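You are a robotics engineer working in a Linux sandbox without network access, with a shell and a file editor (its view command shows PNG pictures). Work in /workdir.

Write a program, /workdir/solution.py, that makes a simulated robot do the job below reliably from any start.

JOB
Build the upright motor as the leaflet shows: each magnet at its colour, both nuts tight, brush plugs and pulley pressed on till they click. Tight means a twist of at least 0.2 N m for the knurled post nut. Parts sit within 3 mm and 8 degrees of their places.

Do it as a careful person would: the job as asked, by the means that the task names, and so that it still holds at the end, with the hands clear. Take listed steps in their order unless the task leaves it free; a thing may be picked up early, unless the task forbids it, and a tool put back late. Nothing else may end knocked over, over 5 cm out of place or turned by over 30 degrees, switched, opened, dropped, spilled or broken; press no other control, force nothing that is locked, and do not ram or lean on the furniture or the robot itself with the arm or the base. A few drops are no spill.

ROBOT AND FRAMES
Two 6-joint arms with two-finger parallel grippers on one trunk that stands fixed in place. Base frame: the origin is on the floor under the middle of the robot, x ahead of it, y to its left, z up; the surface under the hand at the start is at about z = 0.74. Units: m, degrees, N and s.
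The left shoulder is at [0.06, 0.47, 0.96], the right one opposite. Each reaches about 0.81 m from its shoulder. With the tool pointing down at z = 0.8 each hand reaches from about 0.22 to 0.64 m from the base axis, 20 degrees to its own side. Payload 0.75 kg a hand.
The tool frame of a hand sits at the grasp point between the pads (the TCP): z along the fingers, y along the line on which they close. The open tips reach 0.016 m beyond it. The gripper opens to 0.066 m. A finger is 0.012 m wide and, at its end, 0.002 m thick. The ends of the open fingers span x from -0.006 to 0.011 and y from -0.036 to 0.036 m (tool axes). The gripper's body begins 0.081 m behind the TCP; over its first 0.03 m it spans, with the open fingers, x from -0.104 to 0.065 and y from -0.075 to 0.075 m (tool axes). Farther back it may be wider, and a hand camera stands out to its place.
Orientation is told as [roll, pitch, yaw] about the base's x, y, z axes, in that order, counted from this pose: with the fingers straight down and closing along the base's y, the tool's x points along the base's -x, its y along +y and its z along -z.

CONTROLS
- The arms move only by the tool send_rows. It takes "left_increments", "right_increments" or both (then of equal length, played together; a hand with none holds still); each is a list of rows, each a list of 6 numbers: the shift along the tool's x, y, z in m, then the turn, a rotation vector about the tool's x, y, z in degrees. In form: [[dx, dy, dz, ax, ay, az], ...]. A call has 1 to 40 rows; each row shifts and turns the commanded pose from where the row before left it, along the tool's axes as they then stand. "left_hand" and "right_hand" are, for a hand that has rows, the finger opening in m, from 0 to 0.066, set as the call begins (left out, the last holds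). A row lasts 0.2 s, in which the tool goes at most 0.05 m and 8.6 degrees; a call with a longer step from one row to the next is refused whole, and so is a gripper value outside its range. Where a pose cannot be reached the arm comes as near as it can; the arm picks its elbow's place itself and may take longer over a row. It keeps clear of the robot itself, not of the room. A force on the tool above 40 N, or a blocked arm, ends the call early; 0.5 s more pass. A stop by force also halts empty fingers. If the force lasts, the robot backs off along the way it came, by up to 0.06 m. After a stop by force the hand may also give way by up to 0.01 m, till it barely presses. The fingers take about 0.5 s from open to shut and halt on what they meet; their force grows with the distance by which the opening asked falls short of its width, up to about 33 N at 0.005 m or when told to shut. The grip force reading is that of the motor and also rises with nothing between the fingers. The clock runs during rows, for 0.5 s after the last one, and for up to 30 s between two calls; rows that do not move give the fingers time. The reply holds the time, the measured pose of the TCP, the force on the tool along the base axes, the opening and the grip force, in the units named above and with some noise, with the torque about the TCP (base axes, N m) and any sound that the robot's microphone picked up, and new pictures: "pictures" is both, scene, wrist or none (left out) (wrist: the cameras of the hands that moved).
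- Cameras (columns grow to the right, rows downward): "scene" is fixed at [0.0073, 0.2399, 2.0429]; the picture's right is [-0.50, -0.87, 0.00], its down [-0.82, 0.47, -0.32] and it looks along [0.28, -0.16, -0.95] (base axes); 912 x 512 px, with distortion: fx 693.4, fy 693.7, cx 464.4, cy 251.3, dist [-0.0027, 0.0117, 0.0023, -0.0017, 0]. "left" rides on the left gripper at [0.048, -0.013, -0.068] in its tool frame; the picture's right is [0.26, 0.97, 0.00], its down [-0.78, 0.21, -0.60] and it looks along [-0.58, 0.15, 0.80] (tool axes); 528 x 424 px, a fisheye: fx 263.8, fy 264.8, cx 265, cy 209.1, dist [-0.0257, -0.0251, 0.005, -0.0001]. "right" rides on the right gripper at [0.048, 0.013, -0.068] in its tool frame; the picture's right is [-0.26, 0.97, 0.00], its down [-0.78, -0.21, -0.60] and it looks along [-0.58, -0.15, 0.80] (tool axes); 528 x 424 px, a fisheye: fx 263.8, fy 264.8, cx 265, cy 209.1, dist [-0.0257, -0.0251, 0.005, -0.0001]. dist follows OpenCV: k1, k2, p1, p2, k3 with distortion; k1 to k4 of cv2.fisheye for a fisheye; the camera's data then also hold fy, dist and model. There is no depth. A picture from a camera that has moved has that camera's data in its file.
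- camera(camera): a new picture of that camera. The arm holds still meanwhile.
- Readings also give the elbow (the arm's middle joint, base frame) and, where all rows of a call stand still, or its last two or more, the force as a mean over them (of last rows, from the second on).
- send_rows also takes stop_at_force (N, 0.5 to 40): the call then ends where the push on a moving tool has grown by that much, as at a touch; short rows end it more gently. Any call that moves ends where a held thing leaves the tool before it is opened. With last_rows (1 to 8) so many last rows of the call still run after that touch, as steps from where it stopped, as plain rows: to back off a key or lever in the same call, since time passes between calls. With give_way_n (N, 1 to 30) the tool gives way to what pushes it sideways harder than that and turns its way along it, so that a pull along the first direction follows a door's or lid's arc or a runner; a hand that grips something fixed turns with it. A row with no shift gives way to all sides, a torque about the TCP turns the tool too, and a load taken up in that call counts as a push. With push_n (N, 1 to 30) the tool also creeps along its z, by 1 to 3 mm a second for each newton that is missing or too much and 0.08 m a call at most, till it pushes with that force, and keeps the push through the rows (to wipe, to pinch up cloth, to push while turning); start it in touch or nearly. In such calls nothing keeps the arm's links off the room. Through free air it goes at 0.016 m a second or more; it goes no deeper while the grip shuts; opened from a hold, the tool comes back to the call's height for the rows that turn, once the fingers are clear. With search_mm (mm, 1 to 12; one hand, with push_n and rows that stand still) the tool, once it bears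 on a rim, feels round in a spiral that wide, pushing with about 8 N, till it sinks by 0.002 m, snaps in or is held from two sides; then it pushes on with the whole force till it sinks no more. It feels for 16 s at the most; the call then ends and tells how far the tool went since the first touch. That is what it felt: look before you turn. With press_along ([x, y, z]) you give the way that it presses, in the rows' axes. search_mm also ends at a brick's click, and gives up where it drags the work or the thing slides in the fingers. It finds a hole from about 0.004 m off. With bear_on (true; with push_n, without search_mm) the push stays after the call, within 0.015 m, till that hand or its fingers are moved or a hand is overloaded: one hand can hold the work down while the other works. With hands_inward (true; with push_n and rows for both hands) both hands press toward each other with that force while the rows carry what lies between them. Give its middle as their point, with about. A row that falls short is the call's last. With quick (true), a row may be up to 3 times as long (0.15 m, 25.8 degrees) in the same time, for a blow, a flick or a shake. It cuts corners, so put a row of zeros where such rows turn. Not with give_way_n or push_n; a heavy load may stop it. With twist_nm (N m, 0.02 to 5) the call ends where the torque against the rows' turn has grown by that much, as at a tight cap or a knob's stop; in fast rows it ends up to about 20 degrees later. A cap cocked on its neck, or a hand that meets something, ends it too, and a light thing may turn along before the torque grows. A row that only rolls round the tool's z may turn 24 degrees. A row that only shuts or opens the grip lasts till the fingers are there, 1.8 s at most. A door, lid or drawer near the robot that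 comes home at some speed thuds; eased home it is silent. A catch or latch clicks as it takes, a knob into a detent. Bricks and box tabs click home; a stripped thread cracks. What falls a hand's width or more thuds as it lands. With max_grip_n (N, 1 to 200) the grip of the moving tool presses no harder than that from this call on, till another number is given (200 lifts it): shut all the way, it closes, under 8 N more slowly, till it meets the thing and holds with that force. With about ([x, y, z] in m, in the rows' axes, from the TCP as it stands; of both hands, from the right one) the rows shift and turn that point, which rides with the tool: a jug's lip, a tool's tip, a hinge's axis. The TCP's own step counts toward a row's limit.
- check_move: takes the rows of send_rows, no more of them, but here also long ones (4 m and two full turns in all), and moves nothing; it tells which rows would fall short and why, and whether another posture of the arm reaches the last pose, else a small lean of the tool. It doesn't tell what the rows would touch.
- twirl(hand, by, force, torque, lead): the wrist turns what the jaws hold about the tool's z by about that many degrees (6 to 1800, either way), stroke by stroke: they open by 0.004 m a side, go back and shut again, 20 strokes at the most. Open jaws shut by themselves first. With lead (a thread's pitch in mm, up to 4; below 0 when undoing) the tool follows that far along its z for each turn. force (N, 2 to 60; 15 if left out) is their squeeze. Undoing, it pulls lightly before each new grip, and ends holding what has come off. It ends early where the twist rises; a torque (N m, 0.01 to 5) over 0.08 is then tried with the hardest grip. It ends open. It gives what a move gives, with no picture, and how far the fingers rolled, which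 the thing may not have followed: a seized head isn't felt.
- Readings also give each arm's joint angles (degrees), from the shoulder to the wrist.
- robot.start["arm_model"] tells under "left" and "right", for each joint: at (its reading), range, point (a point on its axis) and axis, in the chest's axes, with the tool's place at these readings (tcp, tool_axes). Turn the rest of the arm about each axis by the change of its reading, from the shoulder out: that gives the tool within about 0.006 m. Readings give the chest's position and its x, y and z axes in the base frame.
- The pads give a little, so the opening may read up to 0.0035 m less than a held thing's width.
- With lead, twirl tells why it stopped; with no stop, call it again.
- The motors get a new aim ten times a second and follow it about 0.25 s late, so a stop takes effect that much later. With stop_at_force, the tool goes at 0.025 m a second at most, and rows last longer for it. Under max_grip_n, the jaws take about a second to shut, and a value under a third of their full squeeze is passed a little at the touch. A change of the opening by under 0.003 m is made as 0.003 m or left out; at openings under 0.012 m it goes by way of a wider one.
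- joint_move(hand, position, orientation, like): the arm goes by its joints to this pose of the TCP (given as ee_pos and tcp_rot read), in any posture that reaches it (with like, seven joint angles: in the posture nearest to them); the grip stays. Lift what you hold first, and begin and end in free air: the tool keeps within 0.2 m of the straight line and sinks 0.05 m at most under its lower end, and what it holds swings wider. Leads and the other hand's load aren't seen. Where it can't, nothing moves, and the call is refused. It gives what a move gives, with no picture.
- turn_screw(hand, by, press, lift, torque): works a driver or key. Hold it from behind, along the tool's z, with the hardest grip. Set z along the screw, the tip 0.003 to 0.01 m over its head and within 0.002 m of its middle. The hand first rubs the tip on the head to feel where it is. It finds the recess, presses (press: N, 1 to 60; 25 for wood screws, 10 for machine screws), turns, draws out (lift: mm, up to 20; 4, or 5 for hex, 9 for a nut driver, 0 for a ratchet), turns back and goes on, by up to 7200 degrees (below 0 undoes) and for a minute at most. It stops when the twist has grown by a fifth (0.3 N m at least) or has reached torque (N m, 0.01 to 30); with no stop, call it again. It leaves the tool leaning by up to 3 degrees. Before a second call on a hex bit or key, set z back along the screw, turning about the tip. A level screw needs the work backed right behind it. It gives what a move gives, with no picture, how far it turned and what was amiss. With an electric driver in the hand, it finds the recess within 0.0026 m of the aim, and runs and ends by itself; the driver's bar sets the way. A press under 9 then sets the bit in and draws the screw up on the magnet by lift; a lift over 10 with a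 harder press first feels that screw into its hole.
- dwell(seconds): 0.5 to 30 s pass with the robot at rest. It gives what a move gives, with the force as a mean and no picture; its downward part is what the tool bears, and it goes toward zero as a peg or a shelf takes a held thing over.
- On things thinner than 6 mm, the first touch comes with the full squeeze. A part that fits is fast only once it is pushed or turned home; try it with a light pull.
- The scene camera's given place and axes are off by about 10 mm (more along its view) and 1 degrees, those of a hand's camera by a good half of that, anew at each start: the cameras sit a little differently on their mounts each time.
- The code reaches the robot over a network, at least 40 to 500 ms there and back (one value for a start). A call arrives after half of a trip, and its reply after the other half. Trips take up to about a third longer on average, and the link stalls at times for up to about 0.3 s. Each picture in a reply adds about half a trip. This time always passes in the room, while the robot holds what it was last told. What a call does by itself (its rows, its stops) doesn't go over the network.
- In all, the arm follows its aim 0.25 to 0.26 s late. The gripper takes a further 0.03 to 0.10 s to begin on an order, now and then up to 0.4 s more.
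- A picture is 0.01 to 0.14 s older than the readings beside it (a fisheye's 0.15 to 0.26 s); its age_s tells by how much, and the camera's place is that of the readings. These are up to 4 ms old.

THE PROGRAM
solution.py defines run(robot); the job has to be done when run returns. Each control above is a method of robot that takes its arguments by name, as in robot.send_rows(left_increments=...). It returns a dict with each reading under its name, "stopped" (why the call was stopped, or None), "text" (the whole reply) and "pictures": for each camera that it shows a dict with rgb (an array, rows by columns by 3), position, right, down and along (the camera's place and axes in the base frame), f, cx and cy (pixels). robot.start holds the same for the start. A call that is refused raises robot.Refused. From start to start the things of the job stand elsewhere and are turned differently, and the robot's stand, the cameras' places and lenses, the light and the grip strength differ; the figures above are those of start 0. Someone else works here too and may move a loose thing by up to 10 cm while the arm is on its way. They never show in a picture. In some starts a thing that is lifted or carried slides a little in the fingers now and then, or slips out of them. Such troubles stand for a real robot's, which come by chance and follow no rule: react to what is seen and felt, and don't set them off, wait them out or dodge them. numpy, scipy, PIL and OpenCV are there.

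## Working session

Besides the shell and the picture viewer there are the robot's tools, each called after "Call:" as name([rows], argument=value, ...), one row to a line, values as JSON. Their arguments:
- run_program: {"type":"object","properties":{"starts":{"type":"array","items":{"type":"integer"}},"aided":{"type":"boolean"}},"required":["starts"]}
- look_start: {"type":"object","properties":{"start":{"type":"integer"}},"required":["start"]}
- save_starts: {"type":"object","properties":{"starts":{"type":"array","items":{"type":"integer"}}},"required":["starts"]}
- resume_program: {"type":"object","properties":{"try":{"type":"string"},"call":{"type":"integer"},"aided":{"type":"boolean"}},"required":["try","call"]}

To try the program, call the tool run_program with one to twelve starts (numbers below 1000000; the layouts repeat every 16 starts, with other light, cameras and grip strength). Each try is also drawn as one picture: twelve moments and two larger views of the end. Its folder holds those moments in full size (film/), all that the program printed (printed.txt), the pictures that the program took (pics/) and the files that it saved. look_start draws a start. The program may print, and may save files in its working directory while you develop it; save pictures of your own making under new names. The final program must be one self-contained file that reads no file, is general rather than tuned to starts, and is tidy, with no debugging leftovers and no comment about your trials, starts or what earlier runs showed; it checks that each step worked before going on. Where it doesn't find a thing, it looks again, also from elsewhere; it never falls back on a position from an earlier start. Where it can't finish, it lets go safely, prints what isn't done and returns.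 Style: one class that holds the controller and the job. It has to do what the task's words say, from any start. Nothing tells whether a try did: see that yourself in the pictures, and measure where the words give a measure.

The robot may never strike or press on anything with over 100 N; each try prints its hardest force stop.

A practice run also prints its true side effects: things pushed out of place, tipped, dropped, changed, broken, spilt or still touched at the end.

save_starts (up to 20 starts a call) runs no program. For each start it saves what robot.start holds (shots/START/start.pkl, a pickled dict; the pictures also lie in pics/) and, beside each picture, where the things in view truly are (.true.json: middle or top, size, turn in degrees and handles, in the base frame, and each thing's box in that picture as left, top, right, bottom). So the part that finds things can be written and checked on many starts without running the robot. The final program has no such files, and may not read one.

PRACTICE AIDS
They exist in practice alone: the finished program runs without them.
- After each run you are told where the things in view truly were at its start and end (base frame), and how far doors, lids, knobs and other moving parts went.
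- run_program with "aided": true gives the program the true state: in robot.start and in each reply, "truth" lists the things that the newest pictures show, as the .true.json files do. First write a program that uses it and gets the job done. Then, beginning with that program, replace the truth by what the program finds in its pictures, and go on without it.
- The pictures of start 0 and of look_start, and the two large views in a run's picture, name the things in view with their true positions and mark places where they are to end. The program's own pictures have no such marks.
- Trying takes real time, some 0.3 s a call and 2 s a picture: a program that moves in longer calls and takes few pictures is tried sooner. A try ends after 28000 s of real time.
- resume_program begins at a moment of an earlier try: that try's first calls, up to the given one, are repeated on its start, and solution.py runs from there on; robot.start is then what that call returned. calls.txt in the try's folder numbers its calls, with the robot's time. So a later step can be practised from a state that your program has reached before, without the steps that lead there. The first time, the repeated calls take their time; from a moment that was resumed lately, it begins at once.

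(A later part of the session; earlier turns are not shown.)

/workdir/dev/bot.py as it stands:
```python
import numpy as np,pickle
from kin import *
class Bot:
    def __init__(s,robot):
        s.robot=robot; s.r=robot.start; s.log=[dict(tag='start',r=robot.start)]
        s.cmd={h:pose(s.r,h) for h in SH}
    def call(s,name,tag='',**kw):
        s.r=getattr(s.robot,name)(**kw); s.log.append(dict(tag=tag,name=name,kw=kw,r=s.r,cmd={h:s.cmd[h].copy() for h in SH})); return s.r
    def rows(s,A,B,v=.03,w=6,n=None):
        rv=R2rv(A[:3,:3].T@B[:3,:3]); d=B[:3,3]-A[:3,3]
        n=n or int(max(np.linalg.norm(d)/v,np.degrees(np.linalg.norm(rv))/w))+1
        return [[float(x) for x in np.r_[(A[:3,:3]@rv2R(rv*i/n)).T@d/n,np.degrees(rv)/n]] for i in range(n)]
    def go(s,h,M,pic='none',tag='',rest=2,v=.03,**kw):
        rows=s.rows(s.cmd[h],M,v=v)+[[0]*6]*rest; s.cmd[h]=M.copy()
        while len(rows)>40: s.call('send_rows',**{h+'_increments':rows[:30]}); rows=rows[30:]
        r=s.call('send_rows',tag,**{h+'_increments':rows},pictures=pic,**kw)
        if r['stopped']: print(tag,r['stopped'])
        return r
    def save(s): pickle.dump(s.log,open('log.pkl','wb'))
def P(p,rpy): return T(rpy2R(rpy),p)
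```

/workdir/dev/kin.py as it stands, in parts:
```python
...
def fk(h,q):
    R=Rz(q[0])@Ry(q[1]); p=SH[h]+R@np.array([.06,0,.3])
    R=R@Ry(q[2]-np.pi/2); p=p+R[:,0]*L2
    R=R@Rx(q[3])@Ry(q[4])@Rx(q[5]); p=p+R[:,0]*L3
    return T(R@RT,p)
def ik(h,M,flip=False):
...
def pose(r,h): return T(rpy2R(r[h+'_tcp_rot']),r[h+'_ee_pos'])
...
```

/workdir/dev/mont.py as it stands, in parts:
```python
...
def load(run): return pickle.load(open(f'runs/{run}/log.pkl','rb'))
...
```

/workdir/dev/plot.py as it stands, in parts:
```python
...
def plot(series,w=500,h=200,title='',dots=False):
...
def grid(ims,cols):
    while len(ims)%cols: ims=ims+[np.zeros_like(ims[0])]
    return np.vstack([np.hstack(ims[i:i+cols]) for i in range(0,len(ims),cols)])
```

Call:
run_program(starts=[0], aided=true)

```text
start 0: the program ran to its end; ended at 123 s after 101 calls; force stops 1, the hardest at 42 N; side effects: none; picture: runs/007_start0/film.png
truly, at the start (base frame, m): steel yoke ring middle [0.431, 0.235, 0.756], turned 164.0 degrees; red magnet middle [0.285, 0.132, 0.759], turned 174.0 degrees; blue magnet middle [0.29, 0.217, 0.759], turned -110.0 degrees; copper armature middle [0.4, -0.154, 0.789], turned 65.0 degrees; white thrust collar middle [0.383, -0.1, 0.744], turned -161.0 degrees; brown bearing bridge middle [0.582, 0.254, 0.744], turned -86.0 degrees; knurled post nut middle [0.24, -0.024, 0.746], turned -50.0 degrees; knurled post nut middle [0.289, -0.122, 0.746], turned 43.0 degrees; black brush plug middle [0.552, 0.074, 0.746], turned 16.0 degrees; black brush plug middle [0.405, -0.055, 0.746], turned 123.0 degrees; yellow drive pulley middle [0.454, -0.106, 0.746], turned -49.0 degrees; motor foot middle [0.4, 0.06, 0.786], turned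 -90.0 degrees; blue mailer right inner wall middle [0.377, 0.386, 0.741], turned to 0.0 degrees (shut 90.0, open 0.0); drilled parts block middle [0.535, -0.04, 0.751], turned -90.0 degrees; blue mailer right wall top middle [0.377, 0.42, 0.741], turned to 0.0 degrees (shut 90.0, open 0.0); blue mailer right outer wall middle [0.377, 0.455, 0.741], turned to 0.0 degrees (shut 90.0, open 0.0)
truly, at the end (base frame, m): steel yoke ring middle [0.431, 0.235, 0.756], turned 164.0 degrees; red magnet middle [0.285, 0.132, 0.759], turned 174.0 degrees; blue magnet middle [0.29, 0.217, 0.759], turned -110.0 degrees; copper armature middle [0.4, -0.154, 0.789], turned 65.0 degrees; white thrust collar middle [0.383, -0.1, 0.744], turned -161.0 degrees; brown bearing bridge middle [0.582, 0.254, 0.744], turned -86.0 degrees; knurled post nut middle [0.24, -0.024, 0.746], turned -50.0 degrees; knurled post nut middle [0.289, -0.122, 0.746], turned 43.0 degrees; black brush plug middle [0.552, 0.074, 0.746], turned 16.0 degrees; black brush plug middle [0.405, -0.055, 0.746], turned 123.0 degrees; yellow drive pulley middle [0.454, -0.106, 0.746], turned -49.0 degrees; motor foot middle [0.4, 0.06, 0.786], turned -90.0 degrees; drilled parts block middle [0.535, -0.04, 0.751], turned -90.0 degrees; blue mailer right inner wall middle [0.377, 0.386, 0.741], turned to 0.0 degrees (shut 90.0, open 0.0); leaflet middle [0.753, 0.083, 0.873], turned -84.0 degrees; blue mailer right wall top middle [0.377, 0.42, 0.741], turned to 0.0 degrees (shut 90.0, open 0.0)
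truly, parts that move: blue mailer right inner wall turns from 90 (shut) to 0 (open) degrees: 0 at the start, 0 to 0 on the way, 0 at the end; blue mailer right wall top turns from 90 (shut) to 0 (open) degrees: 0 at the start, 0 to 0 on the way, 0 at the end; blue mailer right outer wall turns from 90 (shut) to 0 (open) degrees: 0 at the start, 0 to 0 on the way, 0 at the end
press stopped in row 2 (left hand): the force on the tool passed its limit at 42 N (the readings are from after the stop); the commanded pose is now the measured one
```

```bash
cd /workdir; cat > /tmp/k2.py <<'EOF'
from mont import *; from plot import *
np.set_printoptions(suppress=True,precision=2,linewidth=150)
h='left'; A=load('007_start0'); L=[l for l in A if l['tag']=='id']
Q=np.degrees([ik(h,pose(l['r'],h)) for l in L]); C=np.degrees([ik(h,l['cmd'][h]) for l in L])
ims=[plot([(Q-C)[:,j],(C[:,j]-C[0,j])*.2],500,220,f'q{j}-c') for j in range(6)]
cv2.imwrite('v/a.png',grid(ims,3))
for l in A:
    if l['tag']=='press':
        r=l['r']; print(round(l['cmd'][h][2,3],3),r['left_ee_pos'],r['left_mean force'],r['left_torque'],np.degrees(ik(h,pose(r,h))-ik(h,l['cmd'][h])))
EOF
./py /tmp/k2.py
```

```text
0.775 [0.5032, 0.1567, 0.7824] [0.59, -1.26, 1.66] [0.03, 0.07, 0.09] [ 0.03 -0.32 -0.92 -0.37  0.51  0.09]
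0.771 [0.503, 0.1573, 0.7777] [1.1, -0.96, 1.91] [0.05, 0.05, 0.06] [ 0.07 -0.37 -0.67 -0.37  0.31  0.14]
0.767 [0.5024, 0.1576, 0.7734] [0.09, -0.46, 1.94] [0.03, 0.06, 0.04] [ 0.07 -0.42 -0.52 -0.38  0.3   0.04]
0.763 [0.5021, 0.1581, 0.7683] [-1.72, 0.88, 1.96] [0.02, 0.0, 0.04] [ 0.1  -0.29 -0.56 -0.41  0.41  0.08]
0.759 [0.5015, 0.1585, 0.7636] [-3.27, 2.01, 2.1] [0.04, 0.05, 0.07] [ 0.1  -0.23 -0.53 -0.43  0.52  0.1 ]
0.755 [0.5018, 0.1582, 0.759] [-2.79, 1.8, 2.07] [0.06, 0.02, 0.02] [ 0.09 -0.16 -0.54 -0.42  0.37  0.09]
0.751 [0.5017, 0.1581, 0.7546] [-2.88, 1.84, 1.97] [0.03, 0.06, 0.0] [ 0.08 -0.13 -0.52 -0.42  0.31  0.08]
0.747 [0.5019, 0.158, 0.7541] [-7.95, 5.76, 7.05] [-0.01, -0.05, 0.0] [ 0.08 -0.47 -0.58 -0.42  0.72  0.08]
0.743 [0.5023, 0.1582, 0.7539] [-11.21, 8.52, 11.67] [-0.02, 0.0, 0.02] [ 0.12 -0.85 -0.62 -0.42  1.14  0.12]
0.739 [0.5024, 0.1582, 0.7538] [-13.41, 9.75, 16.56] [0.02, 0.04, 0.06] [ 0.13 -1.28 -0.6  -0.42  1.55  0.13]
0.735 [0.5025, 0.1582, 0.7537] [-16.08, 11.4, 21.22] [0.03, 0.01, 0.03] [ 0.13 -1.71 -0.56 -0.42  1.94  0.13]
0.731 [0.5026, 0.1582, 0.7536] [-14.39, 10.03, 24.54] [0.17, 0.17, 0.05] [ 0.14 -2.15 -0.51 -0.42  2.33  0.14]
0.727 [0.5027, 0.1582, 0.7534] [-17.55, 12.85, 29.35] [0.25, 0.3, 0.01] [ 0.15 -2.58 -0.45 -0.42  2.7   0.15]Traceback (most recent call last):
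  File "/tmp/k2.py", line 9, in <module>
    r=l['r']; print(round(l['cmd'][h][2,3],3),r['left_ee_pos'],r['left_mean force'],r['left_torque'],np.degrees(ik(h,pose(r,h))-ik(h,l['cmd'][h])))
                                                               ~^^^^^^^^^^^^^^^^^^^
KeyError: 'left_mean force'
```

View /workdir/v/a.png

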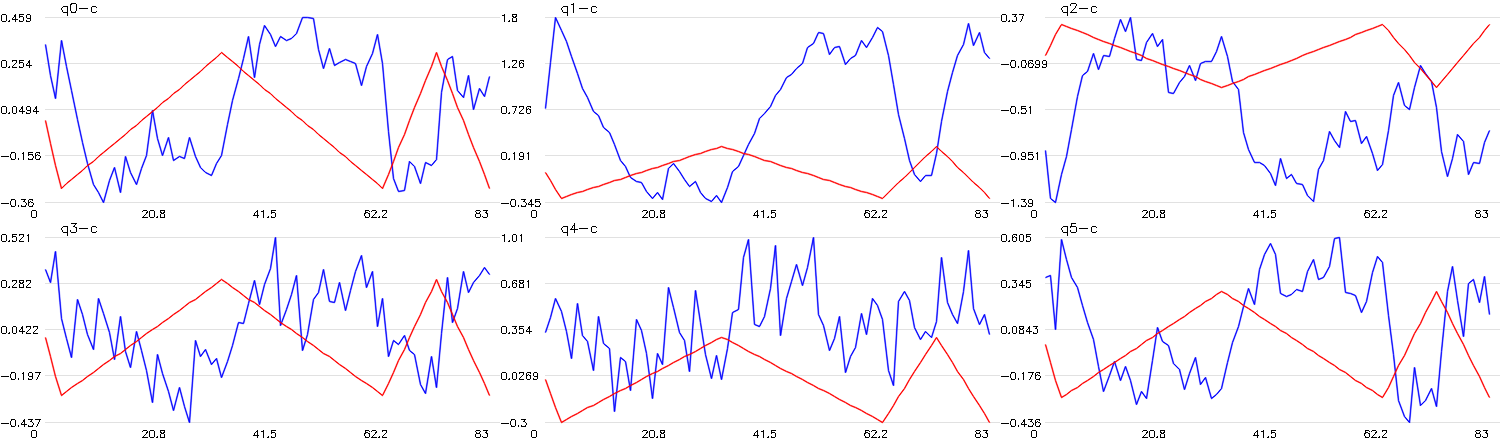

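```bash
cd /workdir; cat > /tmp/k3.py <<'EOF'
from mont import *; from plot import *
np.set_printoptions(suppress=True,precision=2,linewidth=190)
h='left'; A=load('007_start0'); L=[l for l in A if l['tag']=='id']
Q=np.degrees([ik(h,pose(l['r'],h)) for l in L]); C=np.degrees([ik(h,l['cmd'][h]) for l in L]); Jr=np.array([l['r']['left_joint angles'] for l in L])[:,[0,1,3,4,5,6]]*[-1,1,1,-1,1,-1]
ims=[plot([C[:,j],Q[:,j],Jr[:,j]],640,300,f'q{j}') for j in range(6)]
cv2.imwrite('v/a.png',grid(ims,3))
EOF
./py /tmp/k3.py
```

```text
(no output)
```

View /workdir/v/a.png

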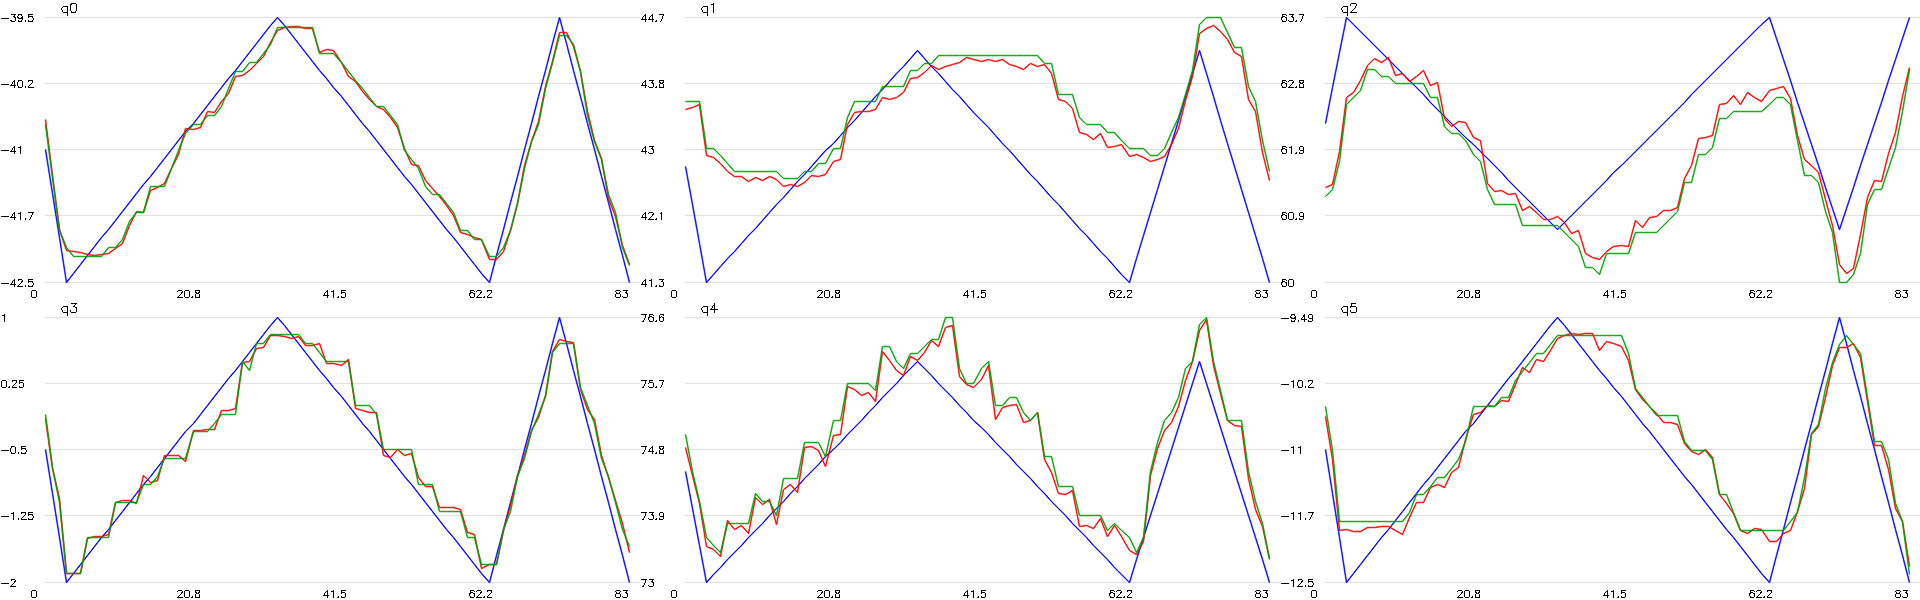

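```bash
cd /workdir; cat > solution.py <<'EOF'
import sys; sys.path.insert(0,'/workdir/dev')
from bot import *
def run(robot):
    b=Bot(robot)
    b.go('right',P([.3,-.3,1.0],[0,0,0]))
    h='left'
    b.go(h,P([.47,.12,.88],[0,0,-30]))
    q=ik(h,b.cmd[h])
    def path(qs,tag):
        rows=[]
        for v in qs: N=fk(h,v); rows+=b.rows(b.cmd[h],N,n=1); b.cmd[h]=N
        b.call('send_rows',tag,left_increments=rows+[[0]*6])
    e=np.radians(np.eye(6))
    for j in (3,4,0):
        for step,n in ((.1,15),(-.1,15)):
            for i in range(n):
                q=q+step*e[j]; path([q],f'plain{j}')
        for step,n in ((.1,15),(-.1,15)):
            for i in range(n):
                q=q+step*e[j]; path([q+3*e[5],q],f'wig{j}')
    b.save()
EOF
cat > /tmp/k3.py <<'EOF'
from mont import *; from plot import *
h='left'; A=load(sys.argv[1]); ims=[]
for j in (3,4,0):
  for t in ('plain','wig'):
    L=[l for l in A if l['tag']==f'{t}{j}']
    Q=np.degrees([ik(h,pose(l['r'],h)) for l in L]); C=np.degrees([ik(h,l['cmd'][h]) for l in L])
    ims+=[plot([C[:,j]-C[0,j],Q[:,j]-C[0,j]]+[Q[:,k]-Q[0,k] for k in (0,2,3,4) if k!=j],500,220,f'{t} q{j}')]
cv2.imwrite('v/a.png',grid(ims,2))
EOF
```

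```text
(no output)
```

Call:
run_program(starts=[0], aided=true)

```text
start 0: the program ran to its end; ended at 226 s after 182 calls; force stops 0; side effects: none; picture: runs/008_start0/film.png
truly, at the start (base frame, m): steel yoke ring middle [0.431, 0.235, 0.756], turned 164.0 degrees; red magnet middle [0.285, 0.132, 0.759], turned 174.0 degrees; blue magnet middle [0.29, 0.217, 0.759], turned -110.0 degrees; copper armature middle [0.4, -0.154, 0.789], turned 65.0 degrees; white thrust collar middle [0.383, -0.1, 0.744], turned -161.0 degrees; brown bearing bridge middle [0.582, 0.254, 0.744], turned -86.0 degrees; knurled post nut middle [0.24, -0.024, 0.746], turned -50.0 degrees; knurled post nut middle [0.289, -0.122, 0.746], turned 43.0 degrees; black brush plug middle [0.552, 0.074, 0.746], turned 16.0 degrees; black brush plug middle [0.405, -0.055, 0.746], turned 123.0 degrees; yellow drive pulley middle [0.454, -0.106, 0.746], turned -49.0 degrees; motor foot middle [0.4, 0.06, 0.786], turned -90.0 degrees; blue mailer right inner wall middle [0.377, 0.386, 0.741], turned to 0.0 degrees (shut 90.0, open 0.0); drilled parts block middle [0.535, -0.04, 0.751], turned -90.0 degrees; blue mailer right wall top middle [0.377, 0.42, 0.741], turned to 0.0 degrees (shut 90.0, open 0.0); blue mailer right outer wall middle [0.377, 0.455, 0.741], turned to 0.0 degrees (shut 90.0, open 0.0)
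truly, at the end (base frame, m): steel yoke ring middle [0.431, 0.235, 0.756], turned 164.0 degrees; red magnet middle [0.285, 0.132, 0.759], turned 174.0 degrees; blue magnet middle [0.29, 0.217, 0.759], turned -110.0 degrees; copper armature middle [0.4, -0.154, 0.789], turned 65.0 degrees; white thrust collar middle [0.383, -0.1, 0.744], turned -161.0 degrees; brown bearing bridge middle [0.582, 0.254, 0.744], turned -86.0 degrees; knurled post nut middle [0.24, -0.024, 0.746], turned -50.0 degrees; knurled post nut middle [0.289, -0.122, 0.746], turned 43.0 degrees; black brush plug middle [0.552, 0.074, 0.746], turned 16.0 degrees; black brush plug middle [0.405, -0.055, 0.746], turned 123.0 degrees; yellow drive pulley middle [0.454, -0.106, 0.746], turned -49.0 degrees; motor foot middle [0.4, 0.06, 0.786], turned -90.0 degrees; drilled parts block middle [0.535, -0.04, 0.751], turned -90.0 degrees; leaflet middle [0.753, 0.083, 0.873], turned -84.0 degrees; blue mailer right inner wall middle [0.377, 0.386, 0.741], turned to 0.0 degrees (shut 90.0, open 0.0); blue mailer right wall top middle [0.377, 0.42, 0.741], turned to 0.0 degrees (shut 90.0, open 0.0)
truly, parts that move: blue mailer right inner wall turns from 90 (shut) to 0 (open) degrees: 0 at the start, 0 to 0 on the way, 0 at the end; blue mailer right wall top turns from 90 (shut) to 0 (open) degrees: 0 at the start, 0 to 0 on the way, 0 at the end; blue mailer right outer wall turns from 90 (shut) to 0 (open) degrees: 0 at the start, 0 to 0 on the way, 0 at the end
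```

```bash
cd /workdir; ./py /tmp/k3.py 008_start0
```

```text
(no output)
```

View /workdir/v/a.png

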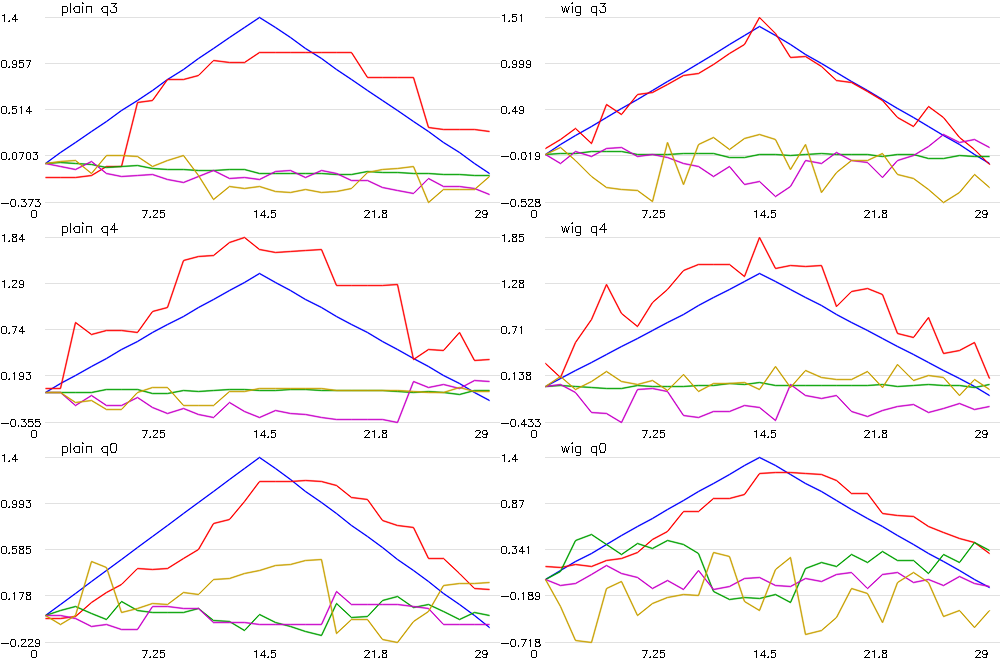

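```bash
cd /workdir && ls -la . dev runs v | head -120
```

```text
.:
total 44
drwxr-xr-x  8 agent agent 4096 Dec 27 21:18 .
drwxr-xr-x 22 root  root  4096 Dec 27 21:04 ..
drwxr-xr-x  3 agent agent 4096 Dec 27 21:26 dev
drwxr-xr-x  2 agent agent 4096 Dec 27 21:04 pics
-rwxr-xr-x  1 agent agent  121 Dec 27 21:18 py
drwxr-xr-x 11 agent agent 4096 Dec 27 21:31 runs
drwxr-xr-x 18 agent agent 4096 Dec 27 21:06 shots
-rw-r--r--  1 agent agent  706 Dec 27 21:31 solution.py
drwxr-xr-x  3 agent agent 4096 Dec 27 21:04 start0
drwxr-xr-x  2 agent agent 4096 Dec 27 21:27 v

dev:
total 48
drwxr-xr-x 3 agent agent  4096 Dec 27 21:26 .
drwxr-xr-x 8 agent agent  4096 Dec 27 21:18 ..
drwxr-xr-x 2 agent agent  4096 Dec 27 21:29 __pycache__
-rw-r--r-- 1 agent agent  1114 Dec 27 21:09 bot.py
-rw-r--r-- 1 agent agent  2719 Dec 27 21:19 geofit.py
-rw-r--r-- 1 agent agent  3259 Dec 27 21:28 kin.py
-rw-r--r-- 1 agent agent   882 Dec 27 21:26 models.py
-rw-r--r-- 1 agent agent  1413 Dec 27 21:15 mont.py
-rw-r--r-- 1 agent agent  1201 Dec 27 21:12 plot.py
-rw-r--r-- 1 agent agent 11339 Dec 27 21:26 vis.py

runs:
total 44
drwxr-xr-x 11 agent agent 4096 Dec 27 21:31 .
drwxr-xr-x  8 agent agent 4096 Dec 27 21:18 ..
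drwxr-xr-x  3 agent agent 4096 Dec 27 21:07 002_start1
drwxr-xr-x  4 agent agent 4096 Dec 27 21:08 003_start0
drwxr-xr-x  4 agent agent 4096 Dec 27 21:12 004_start0
drwxr-xr-x  4 agent agent 4096 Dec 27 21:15 005_start0
drwxr-xr-x  4 agent agent 4096 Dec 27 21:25 006_start0
drwxr-xr-x  4 agent agent 4096 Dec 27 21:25 006_start22
drwxr-xr-x  4 agent agent 4096 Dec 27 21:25 006_start7
drwxr-xr-x  4 agent agent 4096 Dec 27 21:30 007_start0
drwxr-xr-x  4 agent agent 4096 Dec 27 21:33 008_start0

v:
total 153752
drwxr-xr-x 2 agent agent      4096 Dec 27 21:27 .
drwxr-xr-x 8 agent agent      4096 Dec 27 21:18 ..
-rw-r--r-- 1 agent agent    147940 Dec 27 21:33 a.png
-rw-r--r-- 1 agent agent 146406076 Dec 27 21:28 footdata.pkl
-rw-r--r-- 1 agent agent       733 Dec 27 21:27 gf.pkl
-rw-r--r-- 1 agent agent   2870830 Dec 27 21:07 sc0.png
-rw-r--r-- 1 agent agent   2764853 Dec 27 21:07 sc1.png
-rw-r--r-- 1 agent agent   2585937 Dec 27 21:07 sc2.png
-rw-r--r-- 1 agent agent   2641234 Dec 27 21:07 sc3.png
```

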